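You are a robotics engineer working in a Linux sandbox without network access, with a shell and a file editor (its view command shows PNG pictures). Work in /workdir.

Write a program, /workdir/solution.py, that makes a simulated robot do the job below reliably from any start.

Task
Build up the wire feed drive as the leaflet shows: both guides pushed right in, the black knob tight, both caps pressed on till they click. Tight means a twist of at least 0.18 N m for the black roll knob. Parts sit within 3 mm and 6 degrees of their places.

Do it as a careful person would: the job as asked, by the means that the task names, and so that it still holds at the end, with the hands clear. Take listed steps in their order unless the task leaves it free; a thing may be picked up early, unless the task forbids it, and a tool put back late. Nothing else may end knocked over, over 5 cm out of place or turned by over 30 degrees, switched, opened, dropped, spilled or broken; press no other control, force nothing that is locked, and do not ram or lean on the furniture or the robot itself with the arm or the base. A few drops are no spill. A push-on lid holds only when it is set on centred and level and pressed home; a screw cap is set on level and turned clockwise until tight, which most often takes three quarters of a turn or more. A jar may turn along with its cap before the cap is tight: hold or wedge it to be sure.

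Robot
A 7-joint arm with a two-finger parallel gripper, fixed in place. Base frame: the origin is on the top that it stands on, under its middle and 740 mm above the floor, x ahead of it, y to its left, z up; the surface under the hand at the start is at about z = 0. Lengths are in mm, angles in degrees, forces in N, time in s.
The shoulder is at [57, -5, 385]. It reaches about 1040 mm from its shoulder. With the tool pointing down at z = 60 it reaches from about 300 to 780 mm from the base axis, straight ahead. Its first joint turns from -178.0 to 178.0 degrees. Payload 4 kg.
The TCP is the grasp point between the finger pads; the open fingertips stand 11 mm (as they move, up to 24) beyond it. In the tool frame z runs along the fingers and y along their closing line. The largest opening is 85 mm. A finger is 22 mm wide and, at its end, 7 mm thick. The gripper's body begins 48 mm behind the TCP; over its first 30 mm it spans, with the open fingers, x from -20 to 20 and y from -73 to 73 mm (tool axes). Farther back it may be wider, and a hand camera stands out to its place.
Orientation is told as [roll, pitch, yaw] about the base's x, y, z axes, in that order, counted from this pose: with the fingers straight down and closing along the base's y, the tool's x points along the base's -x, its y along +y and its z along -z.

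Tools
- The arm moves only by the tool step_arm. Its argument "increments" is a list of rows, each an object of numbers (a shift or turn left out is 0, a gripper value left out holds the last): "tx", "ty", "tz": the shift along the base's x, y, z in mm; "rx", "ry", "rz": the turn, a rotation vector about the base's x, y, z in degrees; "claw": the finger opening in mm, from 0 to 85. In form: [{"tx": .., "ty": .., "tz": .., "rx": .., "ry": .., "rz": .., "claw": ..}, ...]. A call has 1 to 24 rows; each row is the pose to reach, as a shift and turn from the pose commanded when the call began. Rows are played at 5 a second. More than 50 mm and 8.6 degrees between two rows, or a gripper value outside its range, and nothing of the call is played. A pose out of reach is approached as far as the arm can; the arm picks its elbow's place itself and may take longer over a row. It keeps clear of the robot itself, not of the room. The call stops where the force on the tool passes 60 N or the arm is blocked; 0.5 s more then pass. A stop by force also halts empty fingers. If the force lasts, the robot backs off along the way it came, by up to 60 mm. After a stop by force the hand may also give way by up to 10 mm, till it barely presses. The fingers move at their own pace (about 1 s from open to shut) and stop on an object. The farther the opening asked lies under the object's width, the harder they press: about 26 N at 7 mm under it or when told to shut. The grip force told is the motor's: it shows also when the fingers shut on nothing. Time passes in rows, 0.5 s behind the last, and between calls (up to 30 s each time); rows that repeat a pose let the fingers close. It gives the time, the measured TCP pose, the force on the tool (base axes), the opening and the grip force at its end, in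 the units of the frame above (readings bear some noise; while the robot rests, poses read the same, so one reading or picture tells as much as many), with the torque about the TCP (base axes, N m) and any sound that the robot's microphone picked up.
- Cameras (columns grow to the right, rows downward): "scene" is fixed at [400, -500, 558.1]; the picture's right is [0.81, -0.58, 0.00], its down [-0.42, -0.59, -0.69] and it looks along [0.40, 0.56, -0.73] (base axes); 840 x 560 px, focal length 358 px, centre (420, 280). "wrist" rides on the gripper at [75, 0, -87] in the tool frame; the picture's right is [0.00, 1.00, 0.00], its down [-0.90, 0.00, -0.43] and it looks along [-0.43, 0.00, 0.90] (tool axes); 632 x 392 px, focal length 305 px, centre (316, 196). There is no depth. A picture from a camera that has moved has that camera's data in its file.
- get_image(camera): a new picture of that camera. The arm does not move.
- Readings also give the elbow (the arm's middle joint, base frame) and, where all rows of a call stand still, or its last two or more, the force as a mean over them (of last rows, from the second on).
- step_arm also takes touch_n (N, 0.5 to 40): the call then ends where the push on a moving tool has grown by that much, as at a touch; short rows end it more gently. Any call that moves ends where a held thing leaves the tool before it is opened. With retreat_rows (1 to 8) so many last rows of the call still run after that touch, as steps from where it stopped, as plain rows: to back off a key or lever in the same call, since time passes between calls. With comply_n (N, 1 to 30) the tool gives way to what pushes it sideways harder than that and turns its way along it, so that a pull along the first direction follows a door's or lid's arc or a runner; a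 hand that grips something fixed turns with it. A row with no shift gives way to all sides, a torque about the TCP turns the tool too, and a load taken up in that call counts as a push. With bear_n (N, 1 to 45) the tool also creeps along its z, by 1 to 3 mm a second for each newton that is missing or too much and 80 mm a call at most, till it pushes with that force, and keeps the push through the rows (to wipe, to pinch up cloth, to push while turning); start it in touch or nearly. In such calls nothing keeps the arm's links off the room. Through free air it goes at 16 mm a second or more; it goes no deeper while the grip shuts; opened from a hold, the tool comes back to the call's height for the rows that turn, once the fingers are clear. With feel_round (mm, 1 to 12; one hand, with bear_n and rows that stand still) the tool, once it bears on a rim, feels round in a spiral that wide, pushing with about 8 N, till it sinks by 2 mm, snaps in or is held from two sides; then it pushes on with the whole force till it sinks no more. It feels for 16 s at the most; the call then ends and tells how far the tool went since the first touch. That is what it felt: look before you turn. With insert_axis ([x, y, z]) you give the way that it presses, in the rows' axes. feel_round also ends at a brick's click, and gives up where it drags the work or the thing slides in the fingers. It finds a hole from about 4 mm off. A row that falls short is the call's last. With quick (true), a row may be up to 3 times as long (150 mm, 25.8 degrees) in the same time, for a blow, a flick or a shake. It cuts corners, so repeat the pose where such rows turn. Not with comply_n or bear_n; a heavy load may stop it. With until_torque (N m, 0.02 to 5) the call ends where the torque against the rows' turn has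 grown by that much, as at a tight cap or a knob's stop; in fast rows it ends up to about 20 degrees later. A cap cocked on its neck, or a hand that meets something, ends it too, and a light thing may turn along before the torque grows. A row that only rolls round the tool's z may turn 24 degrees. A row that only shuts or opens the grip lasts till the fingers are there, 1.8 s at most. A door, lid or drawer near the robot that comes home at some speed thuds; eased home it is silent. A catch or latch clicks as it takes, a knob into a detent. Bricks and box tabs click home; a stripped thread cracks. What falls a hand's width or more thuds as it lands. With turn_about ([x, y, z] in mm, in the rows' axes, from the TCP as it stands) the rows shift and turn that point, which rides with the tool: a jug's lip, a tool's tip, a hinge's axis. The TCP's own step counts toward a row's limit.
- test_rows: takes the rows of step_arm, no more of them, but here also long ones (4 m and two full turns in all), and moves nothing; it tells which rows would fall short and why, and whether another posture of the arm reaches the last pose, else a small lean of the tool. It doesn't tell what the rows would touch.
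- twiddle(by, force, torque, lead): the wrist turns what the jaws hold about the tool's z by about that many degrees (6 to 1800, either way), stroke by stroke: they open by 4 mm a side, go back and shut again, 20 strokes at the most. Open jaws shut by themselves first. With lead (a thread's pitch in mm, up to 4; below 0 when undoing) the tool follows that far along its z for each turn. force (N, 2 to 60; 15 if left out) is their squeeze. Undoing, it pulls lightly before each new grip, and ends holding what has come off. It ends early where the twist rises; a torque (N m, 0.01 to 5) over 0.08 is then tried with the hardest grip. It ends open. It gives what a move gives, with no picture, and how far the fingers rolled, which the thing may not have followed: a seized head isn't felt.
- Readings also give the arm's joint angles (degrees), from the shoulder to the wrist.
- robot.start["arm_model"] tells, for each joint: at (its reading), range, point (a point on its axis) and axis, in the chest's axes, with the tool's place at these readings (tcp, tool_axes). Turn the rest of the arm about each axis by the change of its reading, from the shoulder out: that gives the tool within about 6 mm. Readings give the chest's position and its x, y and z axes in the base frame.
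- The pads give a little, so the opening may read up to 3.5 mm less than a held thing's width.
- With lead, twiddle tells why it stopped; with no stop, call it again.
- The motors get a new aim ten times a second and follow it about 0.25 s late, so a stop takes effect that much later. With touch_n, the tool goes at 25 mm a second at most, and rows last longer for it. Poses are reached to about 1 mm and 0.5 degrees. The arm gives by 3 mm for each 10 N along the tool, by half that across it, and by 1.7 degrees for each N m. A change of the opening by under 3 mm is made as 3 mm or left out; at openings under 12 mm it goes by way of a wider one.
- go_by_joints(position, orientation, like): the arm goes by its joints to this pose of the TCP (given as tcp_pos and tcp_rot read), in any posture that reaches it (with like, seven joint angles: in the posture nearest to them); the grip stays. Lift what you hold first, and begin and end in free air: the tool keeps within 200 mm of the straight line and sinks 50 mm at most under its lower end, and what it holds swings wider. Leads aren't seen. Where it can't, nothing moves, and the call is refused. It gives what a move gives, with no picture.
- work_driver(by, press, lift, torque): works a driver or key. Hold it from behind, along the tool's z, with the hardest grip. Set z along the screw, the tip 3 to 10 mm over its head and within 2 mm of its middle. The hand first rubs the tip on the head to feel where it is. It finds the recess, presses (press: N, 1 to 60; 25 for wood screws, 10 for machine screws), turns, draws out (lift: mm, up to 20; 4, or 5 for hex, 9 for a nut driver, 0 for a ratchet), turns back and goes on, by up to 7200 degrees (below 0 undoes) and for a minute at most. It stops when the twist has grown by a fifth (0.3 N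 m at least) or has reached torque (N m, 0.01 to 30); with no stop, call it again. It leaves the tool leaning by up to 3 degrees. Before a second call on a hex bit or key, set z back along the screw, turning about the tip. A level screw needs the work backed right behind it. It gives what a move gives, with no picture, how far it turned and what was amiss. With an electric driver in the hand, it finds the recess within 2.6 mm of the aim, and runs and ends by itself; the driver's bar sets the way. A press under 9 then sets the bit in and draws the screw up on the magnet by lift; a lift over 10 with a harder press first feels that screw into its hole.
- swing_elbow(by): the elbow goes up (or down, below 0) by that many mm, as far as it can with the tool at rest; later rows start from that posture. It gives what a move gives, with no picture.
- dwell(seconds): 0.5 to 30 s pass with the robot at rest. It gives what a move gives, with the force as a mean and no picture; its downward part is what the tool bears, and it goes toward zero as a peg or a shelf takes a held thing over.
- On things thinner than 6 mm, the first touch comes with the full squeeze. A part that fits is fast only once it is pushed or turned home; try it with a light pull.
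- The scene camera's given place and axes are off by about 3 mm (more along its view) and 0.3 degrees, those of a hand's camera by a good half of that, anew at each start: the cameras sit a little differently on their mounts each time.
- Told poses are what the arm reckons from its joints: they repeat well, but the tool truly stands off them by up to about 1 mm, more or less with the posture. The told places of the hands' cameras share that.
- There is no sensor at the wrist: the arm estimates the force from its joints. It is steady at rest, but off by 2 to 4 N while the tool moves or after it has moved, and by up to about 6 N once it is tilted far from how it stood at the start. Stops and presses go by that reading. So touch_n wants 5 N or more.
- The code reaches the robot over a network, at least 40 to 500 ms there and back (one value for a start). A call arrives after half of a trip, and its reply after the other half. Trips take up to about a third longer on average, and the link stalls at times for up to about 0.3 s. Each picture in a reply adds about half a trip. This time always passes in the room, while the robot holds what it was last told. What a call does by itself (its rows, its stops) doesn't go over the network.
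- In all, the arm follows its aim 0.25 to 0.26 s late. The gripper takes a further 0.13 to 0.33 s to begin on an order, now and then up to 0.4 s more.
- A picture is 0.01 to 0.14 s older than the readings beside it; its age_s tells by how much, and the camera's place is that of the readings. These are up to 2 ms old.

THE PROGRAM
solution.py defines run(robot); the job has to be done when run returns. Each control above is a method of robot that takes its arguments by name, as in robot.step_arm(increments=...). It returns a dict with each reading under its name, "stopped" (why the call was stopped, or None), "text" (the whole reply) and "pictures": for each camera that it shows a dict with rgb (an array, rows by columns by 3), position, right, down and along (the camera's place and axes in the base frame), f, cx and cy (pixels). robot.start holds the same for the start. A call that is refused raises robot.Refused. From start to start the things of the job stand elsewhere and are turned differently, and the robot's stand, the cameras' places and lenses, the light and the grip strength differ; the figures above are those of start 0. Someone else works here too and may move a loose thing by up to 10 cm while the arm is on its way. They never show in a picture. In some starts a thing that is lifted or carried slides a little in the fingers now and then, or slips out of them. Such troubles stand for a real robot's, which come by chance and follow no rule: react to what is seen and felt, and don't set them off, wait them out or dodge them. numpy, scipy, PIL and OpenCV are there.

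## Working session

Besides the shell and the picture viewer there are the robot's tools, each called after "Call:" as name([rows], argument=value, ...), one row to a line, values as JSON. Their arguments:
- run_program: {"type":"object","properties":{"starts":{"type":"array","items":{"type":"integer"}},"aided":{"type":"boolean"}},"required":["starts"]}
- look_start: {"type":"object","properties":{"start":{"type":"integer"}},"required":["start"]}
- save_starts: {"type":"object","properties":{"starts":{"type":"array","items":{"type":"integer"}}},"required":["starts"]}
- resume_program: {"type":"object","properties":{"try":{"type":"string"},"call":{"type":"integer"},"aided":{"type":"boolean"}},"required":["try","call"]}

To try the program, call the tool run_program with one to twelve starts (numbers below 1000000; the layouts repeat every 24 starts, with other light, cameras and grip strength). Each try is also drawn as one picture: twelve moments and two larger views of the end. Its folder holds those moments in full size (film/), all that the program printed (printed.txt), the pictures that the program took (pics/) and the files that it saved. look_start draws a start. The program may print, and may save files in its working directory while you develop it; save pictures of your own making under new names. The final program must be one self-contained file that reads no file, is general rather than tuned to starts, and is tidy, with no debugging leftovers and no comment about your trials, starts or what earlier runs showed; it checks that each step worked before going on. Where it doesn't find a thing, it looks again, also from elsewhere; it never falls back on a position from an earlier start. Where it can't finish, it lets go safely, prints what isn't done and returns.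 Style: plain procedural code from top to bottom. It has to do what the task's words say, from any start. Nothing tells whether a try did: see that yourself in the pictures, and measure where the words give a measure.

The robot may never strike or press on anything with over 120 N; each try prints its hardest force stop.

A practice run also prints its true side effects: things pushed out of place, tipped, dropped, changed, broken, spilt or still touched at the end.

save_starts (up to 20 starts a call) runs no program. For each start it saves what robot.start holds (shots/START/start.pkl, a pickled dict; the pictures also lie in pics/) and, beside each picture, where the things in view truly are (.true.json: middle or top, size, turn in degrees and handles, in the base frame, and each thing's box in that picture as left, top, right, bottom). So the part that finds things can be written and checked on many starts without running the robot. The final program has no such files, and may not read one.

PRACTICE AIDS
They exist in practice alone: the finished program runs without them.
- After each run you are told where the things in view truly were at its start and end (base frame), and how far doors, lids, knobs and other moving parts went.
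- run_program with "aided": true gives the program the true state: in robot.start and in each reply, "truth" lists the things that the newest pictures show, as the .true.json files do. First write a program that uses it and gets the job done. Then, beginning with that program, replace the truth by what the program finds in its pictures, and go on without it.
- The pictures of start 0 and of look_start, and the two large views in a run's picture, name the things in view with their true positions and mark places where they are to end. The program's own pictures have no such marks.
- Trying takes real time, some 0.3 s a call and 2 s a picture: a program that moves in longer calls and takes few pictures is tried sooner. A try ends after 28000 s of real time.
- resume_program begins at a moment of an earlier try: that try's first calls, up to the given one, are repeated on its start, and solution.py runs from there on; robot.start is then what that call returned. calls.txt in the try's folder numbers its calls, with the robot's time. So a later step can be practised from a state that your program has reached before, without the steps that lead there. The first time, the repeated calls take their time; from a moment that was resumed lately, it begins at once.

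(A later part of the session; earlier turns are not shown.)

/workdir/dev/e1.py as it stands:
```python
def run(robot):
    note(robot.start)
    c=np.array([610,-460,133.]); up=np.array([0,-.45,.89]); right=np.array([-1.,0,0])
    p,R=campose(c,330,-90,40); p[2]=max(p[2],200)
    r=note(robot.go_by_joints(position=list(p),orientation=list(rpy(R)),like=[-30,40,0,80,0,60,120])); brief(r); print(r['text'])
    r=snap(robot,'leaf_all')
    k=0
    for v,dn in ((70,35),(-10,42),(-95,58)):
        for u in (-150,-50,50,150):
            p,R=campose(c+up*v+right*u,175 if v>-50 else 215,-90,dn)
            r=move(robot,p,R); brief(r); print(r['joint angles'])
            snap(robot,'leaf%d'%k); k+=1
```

Call:
run_program(starts=[1], aided=true)

```text
start 1: the program ran to its end; ended at 60 s after 37 calls; force stops 0; side effects: none; picture: runs/006_start1/film.png
truly, at the start (base frame, mm): square-bored drive roll middle [817.0, -197.0, 6.0], turned 43.0 degrees; pressure arm middle [611.0, -54.0, 20.0], turned -174.0 degrees; pressure roller middle [371.0, -156.0, 6.0], turned 84.0 degrees; blue inlet guide middle [313.0, -305.0, 18.0], turned 90.0 degrees; brass outlet guide middle [317.0, -245.0, 18.0], turned -90.0 degrees; orange-knobbed tensioner middle [797.0, -311.0, 10.0], turned -121.0 degrees; black roll knob middle [687.0, -257.0, 12.0], turned -48.0 degrees; red pivot cap middle [299.0, -167.0, 8.0], turned -169.0 degrees; yellow axle cap middle [442.0, -111.0, 8.0], turned 24.0 degrees; feed drive leaflet middle [610.0, -489.0, 133.0], turned 179.0 degrees; light switch rocker middle [600.0, -636.0, 453.0], turned to 7.0 degrees (shut -7.0, open 7.0); red tray middle [130.0, -250.0, 12.0], turned -180.0 degrees
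truly, at the end (base frame, mm): square-bored drive roll middle [817.0, -197.0, 6.0], turned 43.0 degrees; pressure arm middle [611.0, -54.0, 20.0], turned -174.0 degrees; pressure roller middle [371.0, -156.0, 6.0], turned 84.0 degrees; blue inlet guide middle [313.0, -305.0, 18.0], turned 90.0 degrees; brass outlet guide middle [317.0, -245.0, 18.0], turned -90.0 degrees; orange-knobbed tensioner middle [797.0, -311.0, 10.0], turned -121.0 degrees; black roll knob middle [687.0, -257.0, 12.0], turned -48.0 degrees; red pivot cap middle [299.0, -167.0, 8.0], turned -169.0 degrees; yellow axle cap middle [442.0, -111.0, 8.0], turned 24.0 degrees; feed drive leaflet middle [610.0, -489.0, 133.0], turned 179.0 degrees; red tray middle [130.0, -250.0, 12.0], turned -180.0 degrees
truly, parts that move: light switch rocker turns from -7 (shut) to 7 (open) degrees: 7 at the start, 7 to 7 on the way, 7 at the end
H0 t 2.1 p [519.9, -296.9, 150.0] r [0.2, -0.2, -13.0] F [-1.5, 0.5, 0.0] M [0.0, -0.12, 0.04] w 85.3 0.0 stop None
[-29.2, 47.7, 6.9, 84.0, -7.1, 48.6, -154.5]
H1 t 4.6 p [520.1, -297.1, 150.3] r [-0.1, 0.2, 27.1] F [-0.1, 1.1, -0.4] M [-0.11, 0.05, 0.07] w 85.3 0.1 stop None
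[-34.9, 47.9, -3.6, 83.5, 3.8, 48.7, -122.8]
H2 t 7.7 p [519.9, -297.0, 150.2] r [-0.3, 0.1, 87.4] F [0.3, 0.9, 0.4] M [-0.26, 0.19, -0.12] w 85.3 0.0 stop None
[-43.5, 49.5, -18.6, 83.5, 18.4, 49.8, -73.5]
H3 t 10.5 p [519.9, -297.3, 149.6] r [0.3, -0.1, 132.1] F [-0.5, 1.7, 0.2] M [-0.11, -0.03, -0.21] w 85.3 0.1 stop None
[-49.1, 52.2, -29.8, 82.5, 29.6, 53.4, -37.0]
H4 t 13.3 p [520.4, -297.0, 150.1] r [0.1, -0.1, 177.1] F [0.1, 1.0, 1.3] M [-0.1, 0.09, 0.02] w 85.3 0.2 stop None
[-54.3, 55.4, -40.7, 82.4, 39.9, 57.1, 1.1]
H5 t 16.0 p [519.8, -296.7, 149.5] r [-0.3, 0.1, -137.8] F [-1.6, 0.7, 0.2] M [-0.28, 0.02, 0.08] w 85.3 0.0 stop None
[-58.4, 59.3, -50.3, 82.2, 48.4, 61.8, 40.8]
H6 t 18.7 p [520.1, -297.1, 150.4] r [0.1, 0.1, -92.8] F [0.0, 0.8, 1.4] M [-0.13, 0.26, -0.02] w 85.3 0.0 stop None
[-61.3, 62.9, -58.4, 82.3, 55.8, 66.2, 81.5]
H7 t 21.4 p [519.6, -297.0, 150.5] r [0.1, 0.1, -48.1] F [0.0, 1.5, 0.9] M [-0.23, 0.17, -0.13] w 85.3 0.0 stop None
[-63.6, 67.2, -66.4, 82.1, 62.6, 71.7, 122.6]
H8 t 27.5 p [520.1, -243.6, 145.7] r [0.0, -34.5, -89.9] F [-0.9, 0.7, 0.4] M [-0.08, 0.03, 0.23] w 85.3 0.0 stop None
[-24.0, 50.0, -23.9, 102.4, 73.4, 55.4, 40.6]
H9 t 33.3 p [576.9, -274.5, 137.6] r [0.0, -29.7, -134.9] F [-1.5, 0.6, 1.2] M [0.03, -0.25, 0.06] w 85.3 0.0 stop None
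[-23.5, 66.0, -21.5, 56.7, 44.3, 82.3, 41.0]
H10 t 38.1 p [586.9, -290.2, 185.4] r [-0.9, -31.0, -166.7] F [-2.4, 0.6, 0.4] M [-0.15, -0.33, 0.26] w 85.3 0.1 stop None
[-21.7, 82.3, -18.1, 7.1, 35.3, 117.2, 36.9]
H11 t 46.3 p [462.8, -274.7, 138.4] r [0.0, -29.4, -45.3] F [-0.2, 0.8, 1.1] M [-0.17, 0.06, -0.1] w 85.3 0.1 stop None
[-6.7, 42.1, 31.8, 128.0, 38.4, -18.4, 120.9]
H12 t 59.7 p [448.8, -297.4, 135.4] r [-0.2, -34.5, 0.3] F [0.9, -0.8, 2.2] M [0.08, 0.31, -0.15] w 85.3 0.1 stop None
[-66.3, 44.3, -16.5, 122.0, -107.1, 17.5, -18.5]
```

```bash
cd /workdir; cat > pk.py <<'E'
import sys,pickle,numpy as np
from PIL import Image
def load(f): return pickle.load(open(f,'rb'))
if __name__=='__main__':
    cols=int(sys.argv[1]);sc=float(sys.argv[2]);out=sys.argv[3]
    ims=[Image.fromarray(load(f)['pic']['rgb']) for f in sys.argv[4:]]
    ims=[i.resize((int(i.width*sc),int(i.height*sc)),Image.LANCZOS) for i in ims]
    w,h=ims[0].size
    M=Image.new('RGB',(w*cols,h*((len(ims)+cols-1)//cols)))
    for k,i in enumerate(ims): M.paste(i,((k%cols)*w,(k//cols)*h))
    M.save(out)
E
python3 pk.py 2 1.5 v/a.png runs/006_start1/H{0,2,4,6,8,9}.pkl;python3 pk.py 2 1.5 v/b.png runs/006_start1/H{10,11,12,7}.pkl
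```

```text
(no output)
```

View /workdir/v/a.png

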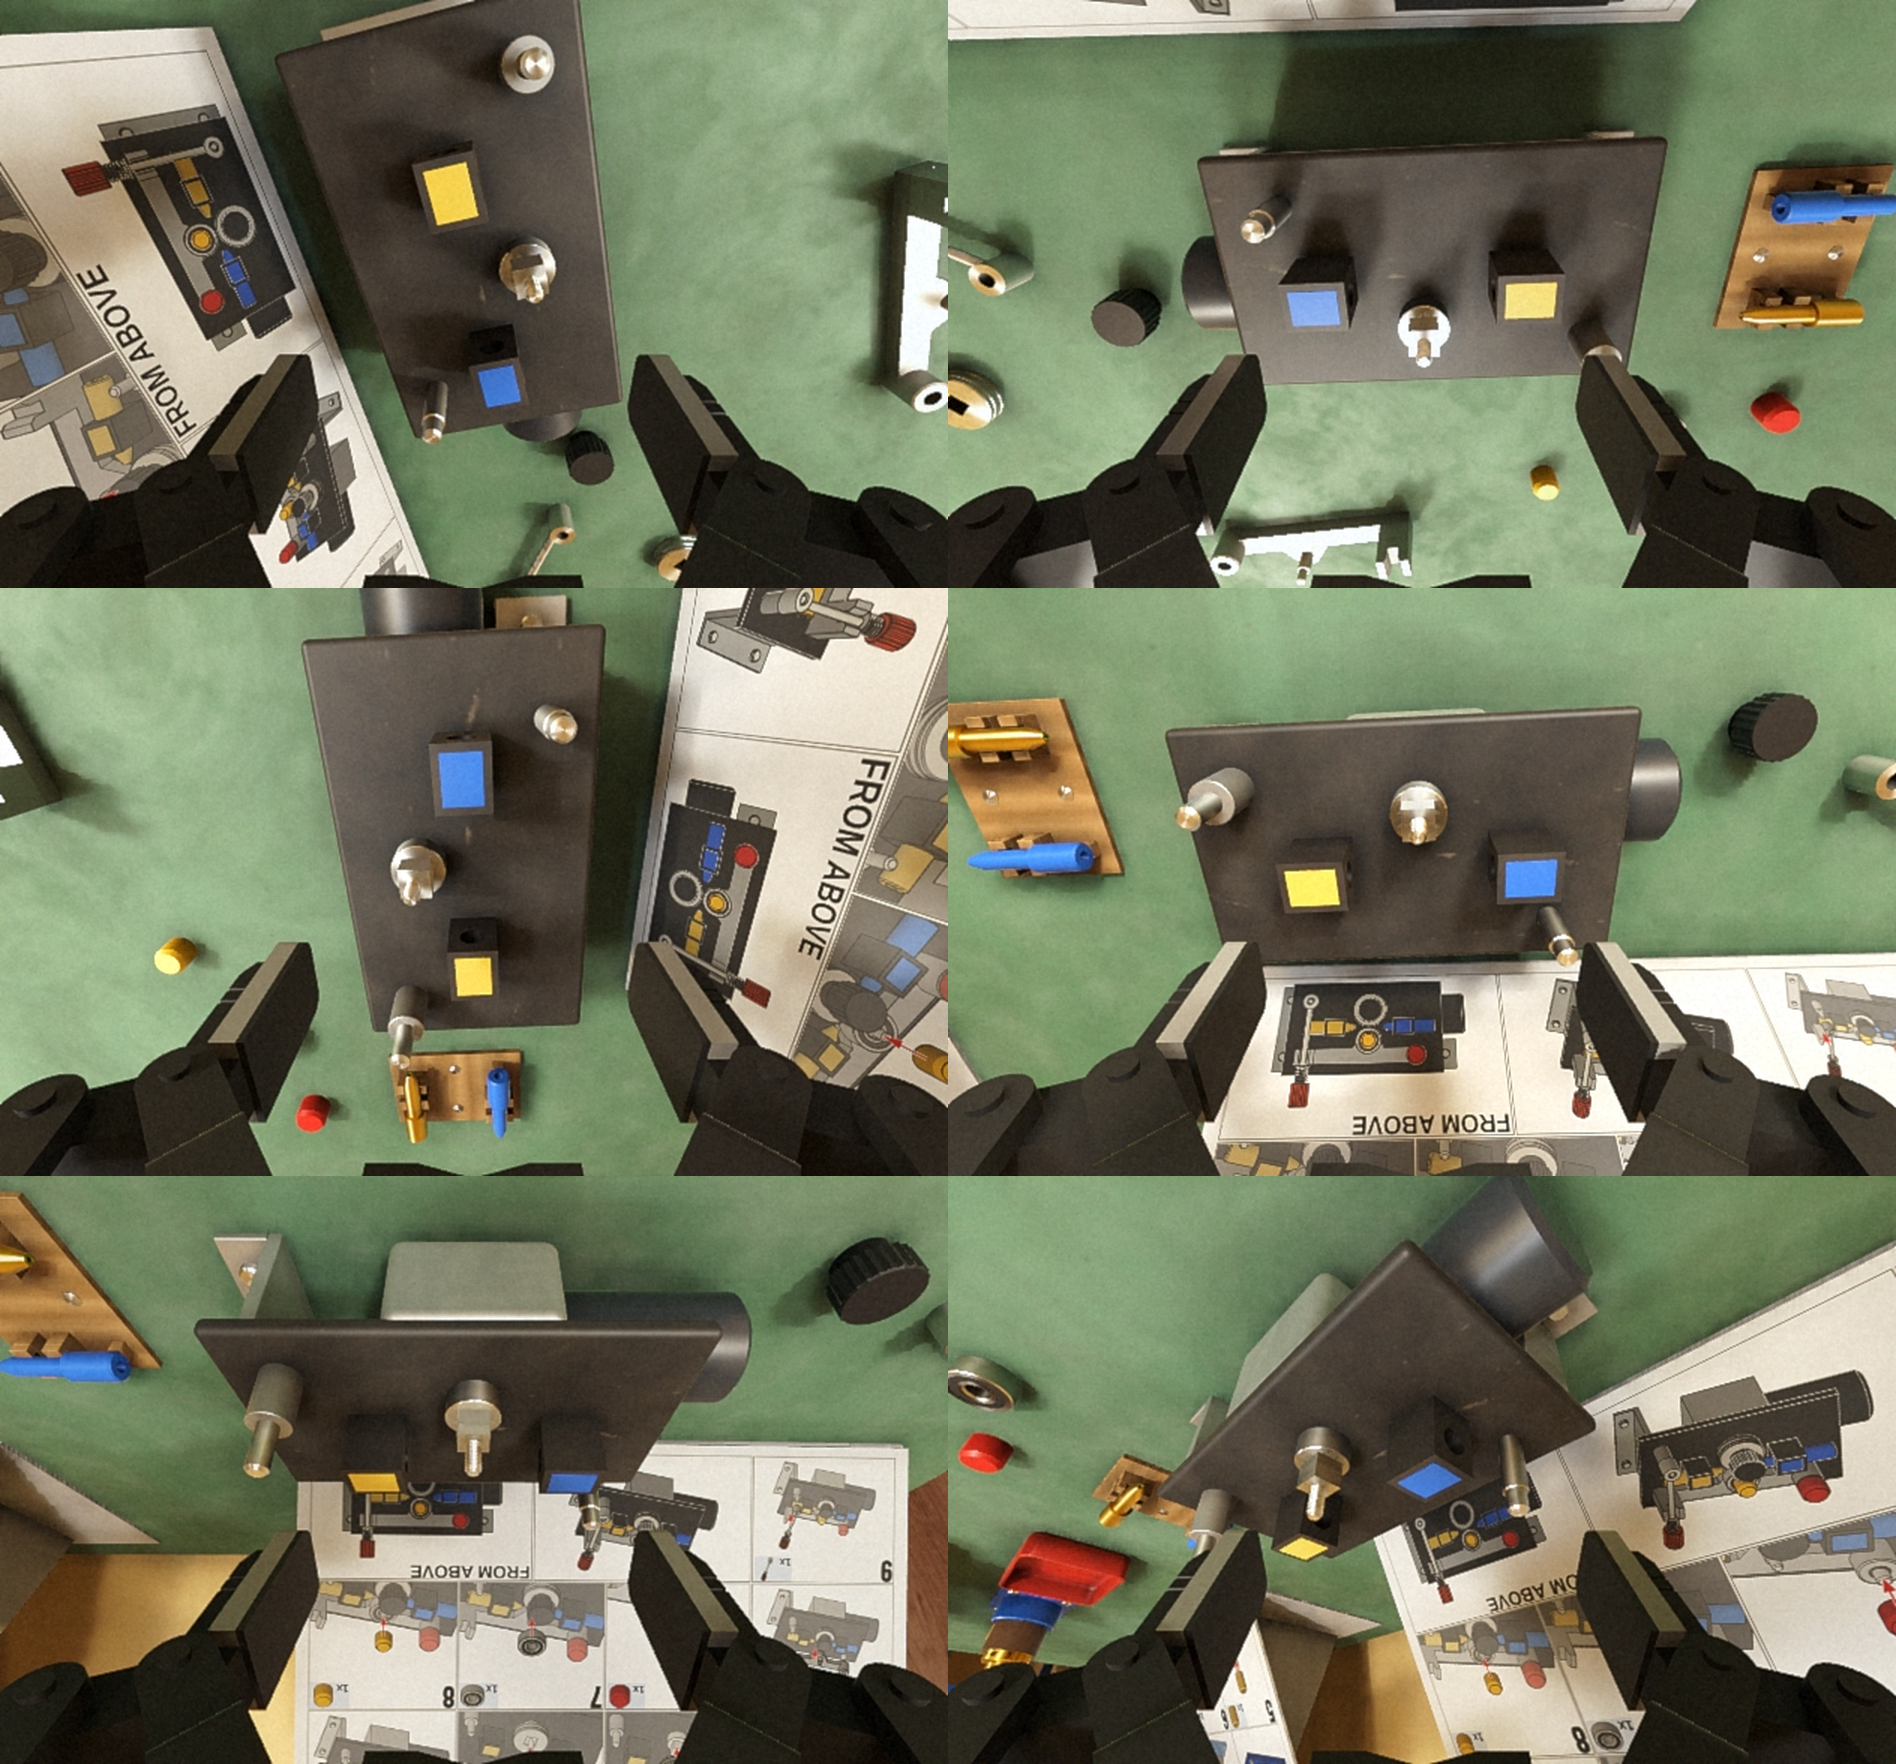

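View /workdir/v/b.png

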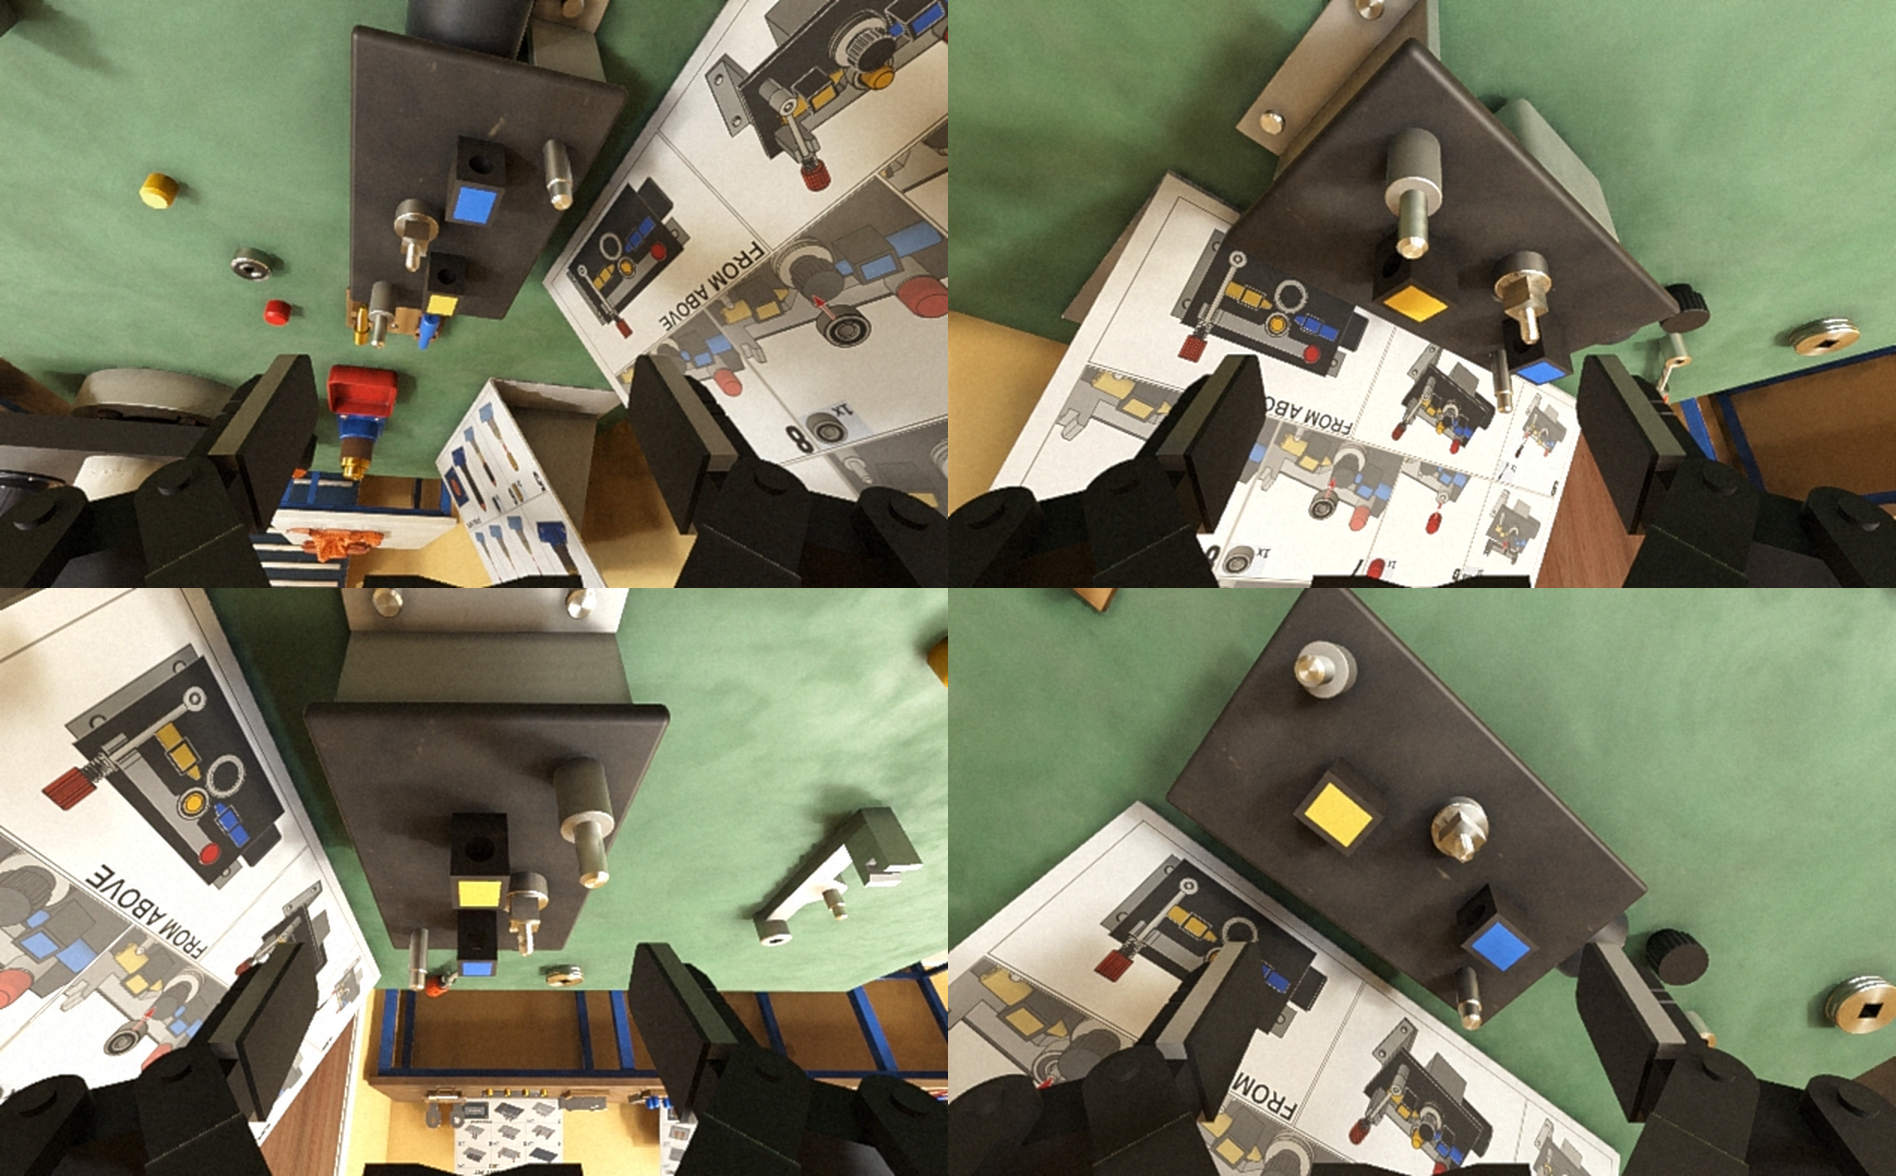

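```bash
cd /workdir; cat > meas.py <<'E'
import numpy as np, cv2, pickle
from scipy.spatial.transform import Rotation as Rot
from scipy.optimize import least_squares
from scipy import ndimage as ndi
from PIL import Image, ImageDraw
def load(f): return pickle.load(open(f,'rb'))
def camof(pic,c=np.zeros(6)):
    R=np.array([pic['right'],pic['down'],pic['along']]).T
    U,_,V=np.linalg.svd(R);R=U@V
    return pic['position']+R@c[:3],R@Rot.from_rotvec(c[3:6],degrees=True).as_matrix()
def proj(pic,P,c=np.zeros(6)):
    p,R=camof(pic,c); q=(np.asarray(P,float)-p)@R
    return q[...,:2]/q[...,2:]*pic['f']+[pic['cx']-.5,pic['cy']-.5]
def bp(pic,uv,z,c=np.zeros(6)):
    p,R=camof(pic,c); uv=np.asarray(uv,float)
    d=np.concatenate([(uv-[pic['cx']-.5,pic['cy']-.5])/pic['f'],np.ones(uv.shape[:-1]+(1,))],-1)@R.T
    return p+d*((z-p[2])/d[...,2:])
def edge(img,pic,P,N,c,span=4):
    """offset px of strongest rising->falling edge along normal"""
    a=proj(pic,P,c); 
    T=np.cross(N,[0,0,1.]); t=proj(pic,P+.1*T,c)-a; t/=np.linalg.norm(t,axis=1)[:,None]
    n=np.stack([t[:,1],-t[:,0]],1); n*=np.sign(((proj(pic,P+.1*N,c)-a)*n).sum(1))[:,None]
    s=np.arange(-span,span+.01,.25)
    X=a[:,None]+n[:,None]*s[:,None]
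    v=ndi.map_coordinates(img,[X[...,1],X[...,0]],order=1,mode='nearest')
    hi=v[:,:4].mean(1);lo=v[:,-4:].mean(1)
    f=np.clip((v-lo[:,None])/(hi-lo+1e-6)[:,None],0,1)
    off=f.sum(1)*.25-span-.125
    return a+n*off[:,None],n,hi-lo
E
cat > m1.py <<'E'
from meas import *
pics=[load(f'runs/006_start1/H{k}.pkl')['pic'] for k in range(13)]
def sq(cx,cy,z,yaw,a,b):
    s=np.linspace(-.8,.8,9);P=[];N=[]
    for sg in (1,-1):
        P+=[(sg*a,t*b) for t in s];N+=[(sg,0)]*9
        P+=[(t*a,sg*b) for t in s];N+=[(0,sg)]*9
    R=Rot.from_euler('z',yaw,degrees=True).as_matrix()
    P=np.c_[np.array(P),np.zeros(36)]@R.T+[cx,cy,z];N=np.c_[np.array(N),np.zeros(36)]@R.T
    return P,N
# blobs
def chan(pic,k):
    f=pic['rgb'].astype(float)
    return [f[...,2]-f[...,0],(f[...,0]+f[...,1])/2-f[...,2]][k]
x=np.array([560,-298,85,481,-298,85,0,9,7.]+[0]*6)
obs=[]
for i,p in enumerate(pics[:8]):
    for k in (0,1):
        m=chan(p,k)>[70,110][k]; lab,n=ndi.label(m); g=proj(p,x[3*k:3*k+3])
        cs=np.array(ndi.center_of_mass(m,lab,range(1,n+1)))[:,::-1]; ar=ndi.sum(m,lab,range(1,n+1))
        j=np.argmin(np.linalg.norm(cs-g,axis=1)+1000*(ar<200)); obs.append((i,k,cs[j]))
def r(y): return np.concatenate([proj(pics[i],y[3*k:3*k+3],y[9:])-c for i,k,c in obs]+[y[9:12]/10,y[12:]/1,y[6:9]-x[6:9]])
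x=least_squares(r,x).x;print(x.round(2))
for it in range(4):
    obs=[]
    for i,p in enumerate(pics):
        for k in (0,1):
            P,N=sq(*x[3*k:3*k+3],*x[6:9])
            f=p['rgb'].astype(float)
            q,n,st=edge(f[...,2] if k==0 else f[...,0],p,P,N,x[9:],4 if it<2 else 3)
            obs.append((i,k,q,n,st>60))
    def r(y):
        o=[]
        for i,k,q,n,ok in obs:
            P,N=sq(*y[3*k:3*k+3],*y[6:9]); o.append((((proj(pics[i],P,y[9:])-q)*n).sum(1))*ok)
        return np.concatenate(o+[y[9:12]/10,y[12:]/1])
    s=least_squares(r,x,loss='soft_l1',f_scale=.3);x=s.x;print(x.round(2),s.fun.std())
for j,(i,k,q,n,ok) in enumerate(obs):
    e=s.fun[36*j:36*j+36]; d=np.linalg.lstsq(n[ok],e[ok],rcond=None)[0]; print(i,k,d.round(2),(e[ok]-n[ok]@d).std().round(2),ok.sum())
np.save('v/x1.npy',x)
E
python3 m1.py
```

```text
[ 524.03 -296.8     7.62  517.14 -296.84    7.6     0.      9.      7.
    2.79  -33.3   228.53   -8.62  -15.75   -3.08]
[ 5.2357e+02 -2.9724e+02  2.4170e+01  5.1710e+02 -2.9682e+02  2.4210e+01
 -4.1600e+00  8.8400e+00  6.6100e+00  3.3200e+00 -2.5500e+01  2.1380e+02
 -6.5700e+00 -1.7810e+01  1.4000e-01] 0.9375440584856345
[ 523.5  -297.2    22.41  517.07 -296.67   22.45   -5.42    8.88    6.77
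    3.61  -26.13  215.29   -6.18  -18.79    1.11] 0.9824664868649495
[ 523.51 -297.12   22.18  517.03 -296.63   22.25   -5.36    8.97    6.82
    3.59  -26.22  215.43   -6.21  -18.67    1.01] 0.967288527785091
[ 5.2354e+02 -2.9702e+02  2.3100e+01  5.1712e+02 -2.9672e+02  2.3130e+01
 -4.1100e+00  8.9300e+00  6.8400e+00  3.3300e+00 -2.6080e+01  2.1457e+02
 -6.8700e+00 -1.7680e+01  3.4000e-01] 0.9490780288937752
0 0 [3.21 0.81] 0.0 2
0 1 [-1.4   0.85] 0.0 1
1 0 [-0.14 -0.02] 0.0 1
1 1 [0. 0.] 0.0 1
2 0 [0. 0.] nan 0
2 1 [0. 0.] nan 0
3 0 [0.42 0.83] 0.0 1
3 1 [0.17 0.16] 0.03 4
4 0 [-0.19 -1.62] 0.21 3
4 1 [-0.29 -0.15] 0.0 2
5 0 [-0.77  0.45] 0.0 2
5 1 [0. 0.] nan 0
6 0 [ 1.82 -2.46] 0.0 2
6 1 [-0.  0.] 0.0 1
7 0 [-0.71 -0.22] 0.3 4
7 1 [0. 0.] nan 0
8 0 [0. 0.] nan 0
8 1 [-0.  0.] 0.0 1
9 0 [0.1  0.31] 0.0 2
9 1 [ 0.12 -0.38] 0.0 1
10 0 [0. 0.] nan 0
10 1 [0. 0.] nan 0
11 0 [0. 0.] nan 0
11 1 [0. 0.] nan 0
12 0 [0. 0.] nan 0
12 1 [0. 0.] nan 0
numpy/_core/_methods.py:222: RuntimeWarning: Degrees of freedom <= 0 for slice
  ret = _var(a, axis=axis, dtype=dtype, out=out, ddof=ddof,
numpy/_core/_methods.py:180: RuntimeWarning: invalid value encountered in divide
  arrmean = um.true_divide(arrmean, div, out=arrmean,
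numpy/_core/_methods.py:214: RuntimeWarning: invalid value encountered in scalar divide
  ret = ret.dtype.type(ret / rcount)
```

```bash
cd /workdir; sed -i 's#for i,k,c in obs\]+\[y\[9:12\]/10,y\[12:\]/1,#for i,k,c in obs]+[y[9:12]*np.array([.5,.5,3]),y[12:]*5,#; s#enumerate(pics\[:8\])#enumerate(pics[:11])#; s#o+\[y\[9:12\]/10,y\[12:\]/1\]#o+[y[9:12]/2,y[12:]/.2]#' m1.py; python3 m1.py
```

```text
[ 5.5967e+02 -2.9413e+02  9.3230e+01  4.7335e+02 -2.9378e+02  1.1172e+02
 -0.0000e+00  9.0000e+00  7.0000e+00 -1.0870e+01  1.9110e+01 -2.2900e+00
  4.8300e+00  2.2200e+00 -1.9000e-01]
[ 5.5830e+02 -2.9503e+02  8.9980e+01  4.7497e+02 -2.9232e+02  1.0787e+02
 -2.9000e-01  8.8200e+00  6.9500e+00 -4.7300e+00  1.4560e+01  5.4100e+00
  4.0900e+00  6.9000e-01  4.3000e-01] 0.9145422028938106
[ 5.5940e+02 -2.9546e+02  8.9230e+01  4.7375e+02 -2.8952e+02  1.0756e+02
 -7.9000e-01  9.0600e+00  7.1700e+00 -2.7800e+00  7.3300e+00  3.5400e+00
  1.8600e+00  5.7000e-01  5.5000e-01] 0.7225025770699867
[ 5.6061e+02 -2.9533e+02  8.9640e+01  4.7149e+02 -2.8751e+02  1.0930e+02
 -4.4000e-01  9.2300e+00  7.2900e+00 -1.2900e+00  3.2900e+00 -5.0000e-02
  5.1000e-01  3.2000e-01  2.8000e-01] 0.49997568489507094
[ 5.6132e+02 -2.9535e+02  8.9850e+01  4.7063e+02 -2.8656e+02  1.0999e+02
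 -4.3000e-01  9.2300e+00  7.2500e+00 -1.9000e-01  1.6000e+00 -1.9300e+00
 -5.0000e-02  9.0000e-02  3.3000e-01] 0.2307328791831369
0 0 [-0.04 -0.16] 0.05 36
0 1 [0. 0.] nan 0
1 0 [ 0.06 -0.  ] 0.07 36
1 1 [0. 0.] nan 0
2 0 [-0.02 -0.02] 0.13 36
2 1 [0. 0.] nan 0
3 0 [ 0.06 -0.02] 0.06 36
3 1 [-0.59  0.79] 0.0 1
4 0 [0.01 0.03] 0.07 36
4 1 [0. 0.] nan 0
5 0 [-0.32 -0.02] 0.07 36
5 1 [0. 0.] nan 0
6 0 [0.54 0.04] 0.08 36
6 1 [0.06 1.51] 0.0 1
7 0 [0.06 0.14] 0.06 36
7 1 [3.29972975e+11 2.63215586e+11] 0.04 4
8 0 [-0.46  0.01] 0.24 29
8 1 [0. 0.] nan 0
9 0 [ 0.15 -0.03] 0.13 36
9 1 [0. 0.] nan 0
10 0 [ 0.14 -0.26] 0.13 36
10 1 [ 0.02 -0.14] 0.0 1
11 0 [-0.58  0.07] 0.3 23
11 1 [13.97 -7.68] 1.15 5
12 0 [0.18 0.26] 0.21 36
12 1 [-0.66  1.01] 0.17 4
numpy/_core/_methods.py:222: RuntimeWarning: Degrees of freedom <= 0 for slice
  ret = _var(a, axis=axis, dtype=dtype, out=out, ddof=ddof,
numpy/_core/_methods.py:180: RuntimeWarning: invalid value encountered in divide
  arrmean = um.true_divide(arrmean, div, out=arrmean,
numpy/_core/_methods.py:214: RuntimeWarning: invalid value encountered in scalar divide
  ret = ret.dtype.type(ret / rcount)
```

```bash
cd /workdir; sed -i 's#^x=least_squares(r,x).x;print(x.round(2))#x=np.array([561.3,-295.35,89.85,481.3,-295,89.85,-.3,9.2,7.2,0,1,-1,0,0,0]);np.set_printoptions(suppress=True)#' m1.py; python3 m1.py
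```

```text
[ 561.33 -295.22   89.66  481.41 -295.     89.61   -0.25    9.23    7.27
    0.25    1.42   -1.67   -0.05   -0.04    0.08] 0.3288412288422663
[ 561.37 -295.17   89.57  481.38 -295.03   89.53   -0.17    9.25    7.24
    0.15    1.49   -1.8    -0.03   -0.      0.04] 0.34177799054542596
[ 561.4  -295.17   89.76  481.36 -295.     89.74   -0.19    9.23    7.23
    0.16    1.55   -2.11   -0.04   -0.      0.05] 0.27903765668554764
[ 561.41 -295.17   89.77  481.35 -295.     89.76   -0.19    9.23    7.23
    0.16    1.56   -2.14   -0.04   -0.      0.05] 0.27838323527168524
0 0 [-0.09 -0.11] 0.06 36
0 1 [-0.05 -0.04] 0.08 36
1 0 [ 0.07 -0.05] 0.06 36
1 1 [0.12 0.03] 0.07 36
2 0 [ 0.15 -0.06] 0.08 36
2 1 [ 0.15 -0.09] 0.11 36
3 0 [ 0.03 -0.09] 0.06 36
3 1 [ 0.02 -0.14] 0.08 36
4 0 [-0.07  0.01] 0.07 36
4 1 [-0.06 -0.11] 0.13 36
5 0 [-0.43 -0.03] 0.07 36
5 1 [-0.45 -0.1 ] 0.06 36
6 0 [0.51 0.09] 0.09 36
6 1 [0.5  0.11] 0.12 36
7 0 [0.05 0.22] 0.06 36
7 1 [0.05 0.28] 0.08 36
8 0 [-0.47  0.11] 0.24 30
8 1 [-0.06  0.08] 0.19 36
9 0 [-0.14 -0.21] 0.11 36
9 1 [-0.34  0.08] 0.16 34
10 0 [ 0.13 -0.26] 0.1 36
10 1 [-0.   -0.18] 0.22 36
11 0 [-0.51  0.35] 0.3 24
11 1 [-0.49  0.09] 0.12 36
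12 0 [0.12 0.4 ] 0.17 36
12 1 [ 0.38 -0.28] 0.21 36
```

```bash
cd /workdir; cat >> meas.py <<'E'
def Rz(a): return Rot.from_euler('z',a,degrees=True).as_matrix()
def rect(pic,c,O,U,V,ur,vr,s=10,grid=5,lab=''):
    """resample onto plane O+u*U+v*V; v up"""
    u=np.arange(ur[0],ur[1],1/s)+.5/s;v=np.arange(vr[1],vr[0],-1/s)-.5/s
    P=np.asarray(O,float)+u[None,:,None]*np.asarray(U,float)+v[:,None,None]*np.asarray(V,float)
    q=proj(pic,P,c).astype(np.float32)
    im=Image.fromarray(cv2.remap(pic['rgb'],q[...,0],q[...,1],cv2.INTER_CUBIC)); d=ImageDraw.Draw(im,'RGBA')
    if grid:
        for g in range(int(np.ceil(ur[0]/grid))*grid,int(ur[1])+1,grid):
            x=(g-ur[0])*s; d.line([(x,0),(x,im.height)],fill=(0,255,255,70 if g else 150)); d.text((x+2,0),str(g),fill=(255,0,255))
        for g in range(int(np.ceil(vr[0]/grid))*grid,int(vr[1])+1,grid):
            y=(vr[1]-g)*s; d.line([(0,y),(im.width,y)],fill=(0,255,255,70)); d.text((0,y-10),str(g),fill=(255,0,255))
    d.text((im.width-60,im.height-12),lab,fill=(255,255,0))
    return im
def side(pic,c,P,ur,vr,s=10,lab=''):
    p,_=camof(pic,c); d=np.r_[(np.asarray(P[:2])-p[:2]),0]; e=np.degrees(np.arctan2(p[2]-np.mean(vr),np.linalg.norm(d))); d/=np.linalg.norm(d)
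    return rect(pic,c,[P[0],P[1],0],np.cross(d,[0,0,1]),[0,0,1],ur,vr,s,lab=lab+' e%d'%e)
def sheet(ims,cols,out):
    w=max(i.width for i in ims)+4;h=max(i.height for i in ims)+4
    M=Image.new('RGB',(w*cols,h*((len(ims)+cols-1)//cols)))
    for k,i in enumerate(ims): M.paste(i,((k%cols)*w,(k//cols)*h))
    M.save(out)
np.set_printoptions(suppress=True,linewidth=160)
E
cat > m2.py <<'E'
from meas import *
pics=[load(f'runs/006_start1/H{k}.pkl')['pic'] for k in range(13)]
x=np.load('v/x1.npy');c=x[9:];O=np.r_[(x[:2]+x[3:5])/2,0];R=Rz(180-.12)
W=lambda a,b,z=0:O+R@[a,b,z]
ims=[]
for P,ks in (((0,-19),(8,9,11,6)),((-58,31),(9,10,12,7)),((72,-29),(8,11,12,4))):
    for k in ks: ims.append(side(pics[k],c,W(*P),(-16,16),(52,116),9,str(k)))
sheet(ims,6,'v/a.png')
E
python3 m2.py
```

```text
(no output)
```

View /workdir/v/a.png

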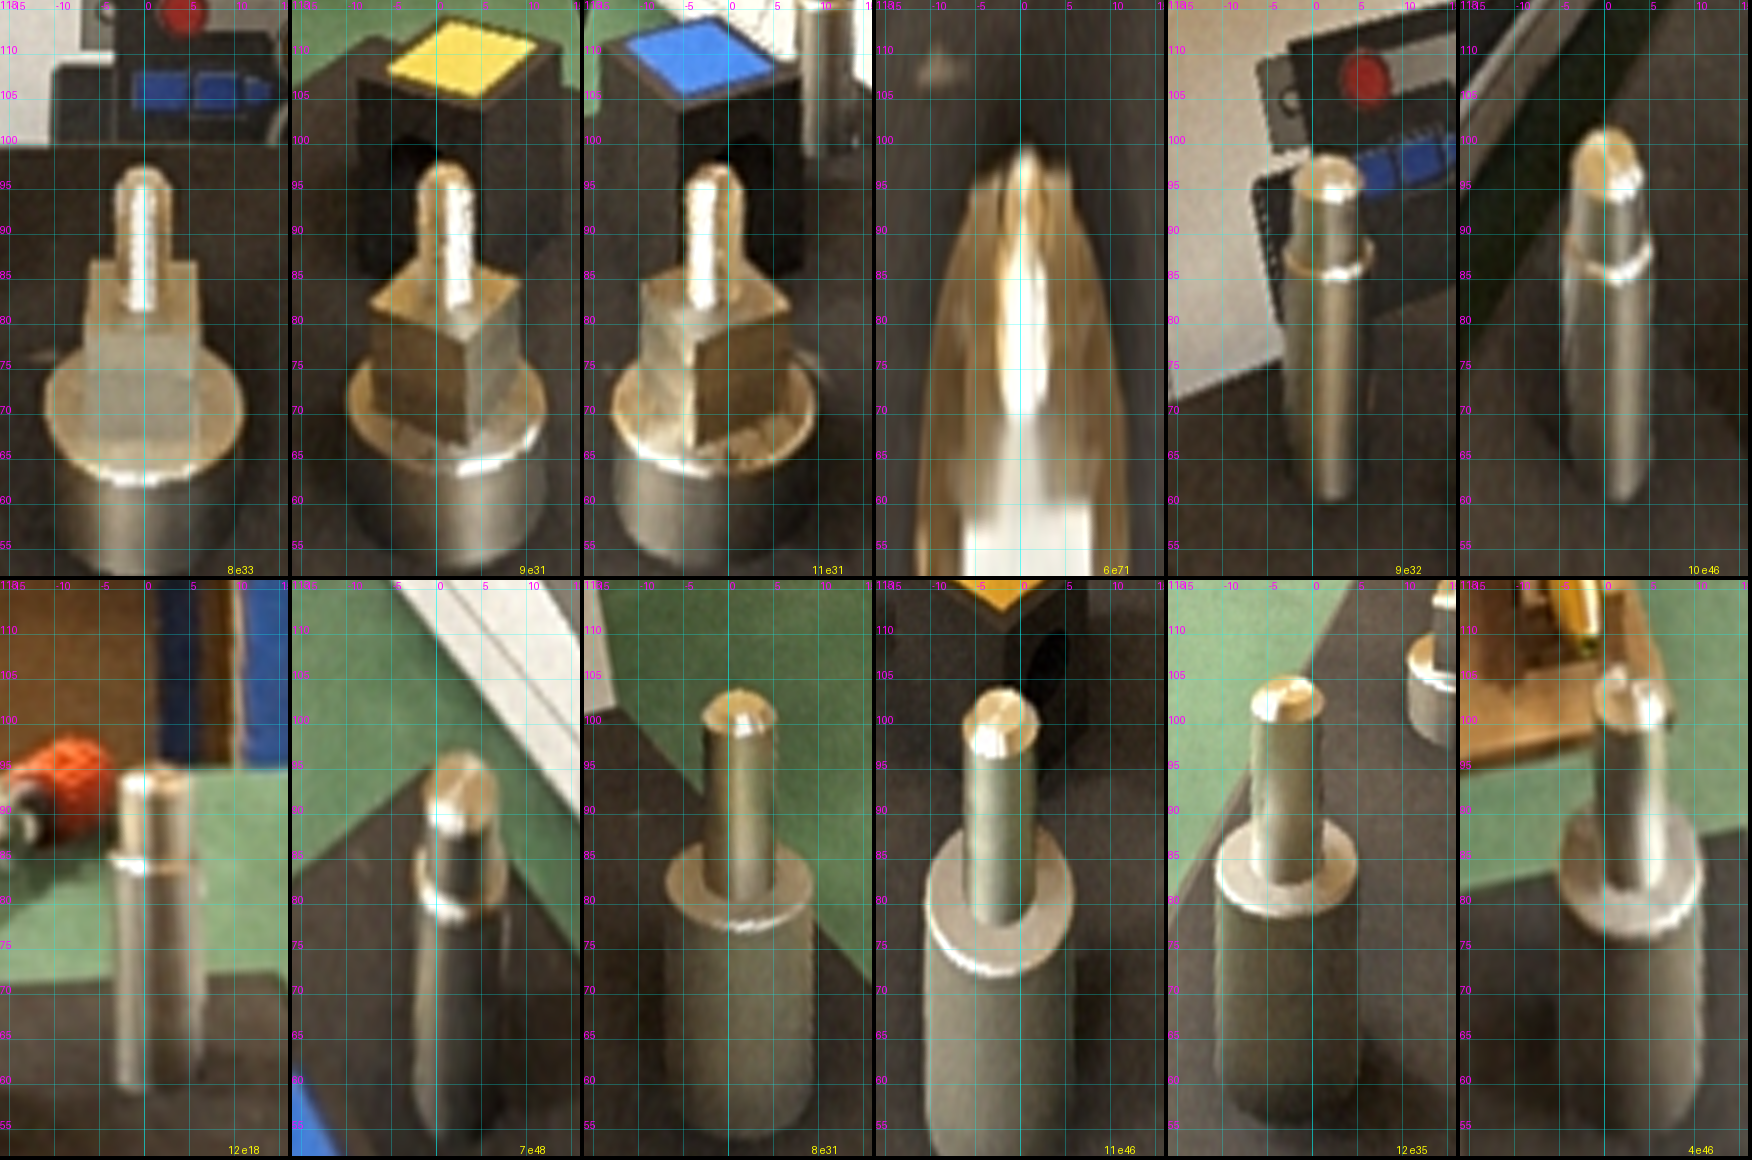

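```bash
cd /workdir; cat >> meas.py <<'E'
def axisfit(pics,c,P,r,z0,z1,span=2.5,verbose=True):
    P=np.array(P[:2],float)
    for it in range(3):
        A=[];b=[];w=[]
        for k,pic in enumerate(pics):
            p,_=camof(pic,c); d=np.r_[P-p[:2],0]; 
            if np.linalg.norm(d)<.55*(p[2]-z0): continue
            d/=np.linalg.norm(d);U=np.cross(d,[0,0,1])
            u=np.arange(-r-span-1,r+span+1,.05);z=np.linspace(z0,z1,15)
            q=proj(pic,np.r_[P,0]+u[None,:,None]*U+z[:,None,None]*np.array([0,0,1.]),c).astype(np.float32)
            if q[...,1].max()>300 or q.min()<0 or q[...,0].max()>630: continue
            v=np.sqrt(cv2.remap(pic['rgb'].astype(np.float32),q[...,0],q[...,1],cv2.INTER_CUBIC).clip(0))
            g=np.linalg.norm(ndi.gaussian_filter1d(v,5,axis=1,order=1),axis=2).mean(0)
            # best pair with width 2r
            n=int(round(2*r/.05)); sc=np.sqrt(g[:-n]*g[n:]); j=np.argmax(sc)
            jl=j-8+np.argmax(g[max(j-8,0):j+9]) if j>=8 else j; jr=j+n-8+np.argmax(g[j+n-8:j+n+9])
            A.append(U[:2]);b.append((u[jl]+u[jr])/2);w.append(u[jr]-u[jl])
        A=np.array(A);b=np.array(b)
        s=least_squares(lambda x:A@x-b,[0,0],loss='cauchy',f_scale=.2);P+=s.x
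    if verbose: print('res',s.fun.round(2),'width',np.median(w).round(2))
    return P
E
cat > m2.py <<'E'
from meas import *
pics=[load(f'runs/006_start1/H{k}.pkl')['pic'] for k in range(13)]
x=np.load('v/x1.npy');c=x[9:];O=np.r_[(x[:2]+x[3:5])/2,0];R=Rz(180-.13)
W=lambda a,b,z=0:O+R@[a,b,z]
L=lambda P:(R.T@(np.r_[P[:2],0]-O))[:2].round(2)
for nm,P,r,z0,z1 in (('stud',(0,-19),3,86,93),('shaft',(0,-19),11,63,69),('piv',(-56,30),5,66,80),('piv2',(-56,30),4,87,93),('ten',(73,-26),8,64,80),('ten2',(73,-26),4,88,99)):
    print(nm,L(axisfit(pics,c,W(*P),r,z0,z1)))
ims=[]
X=R[:,0];Y=R[:,1];Z=R[:,2]
for k,xx,sg in ((10,-52,-1),(9,-52,-1),(12,52,1),(11,52,1),(11,-28,1),(9,28,-1)):
    ims.append(rect(pics[k],c,W(xx,0),Y*sg,Z,(-16,16),(55,95),9,lab=str(k)))
sheet(ims,6,'v/a.png')
ims=[rect(pics[k],c,W(0,0,62),X,Y,(-100,110),(-60,60),4,10) for k in (2,6)]+[rect(pics[k],c,W(0,0,89.7),X,Y,(-60,60),(-20,20),7,5) for k in (2,6)]
sheet(ims,2,'v/b.png')
E
python3 m2.py
```

```text
res [-0.72  0.04  0.04 -0.04  0.17 -0.07  0.09  0.02] width 6.25
stud [ -0.08 -20.41]
res [-2.57  0.06  0.05 -0.    0.16] width 21.9
shaft [ -0.51 -20.63]
res [-0.11  0.22 -0.59  0.04  0.09  0.09 -0.17 -0.04 -0.58] width 9.7
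piv [-55.38  32.06]
res [ 0.03  0.04 -0.09 -0.4  -0.04  0.85  0.18  0.27  0.09] width 7.95
piv2 [-54.89  31.92]
res [-0.   -0.44 -2.03  2.07 -2.93  1.62  0.02 -0.65  3.67] width 16.35
ten [ 72.   -25.89]
res [-0.45  0.6  -2.81 -0.05  2.26 -3.4  -0.04  3.12] width 8.07
ten2 [ 74.07 -27.98]
```

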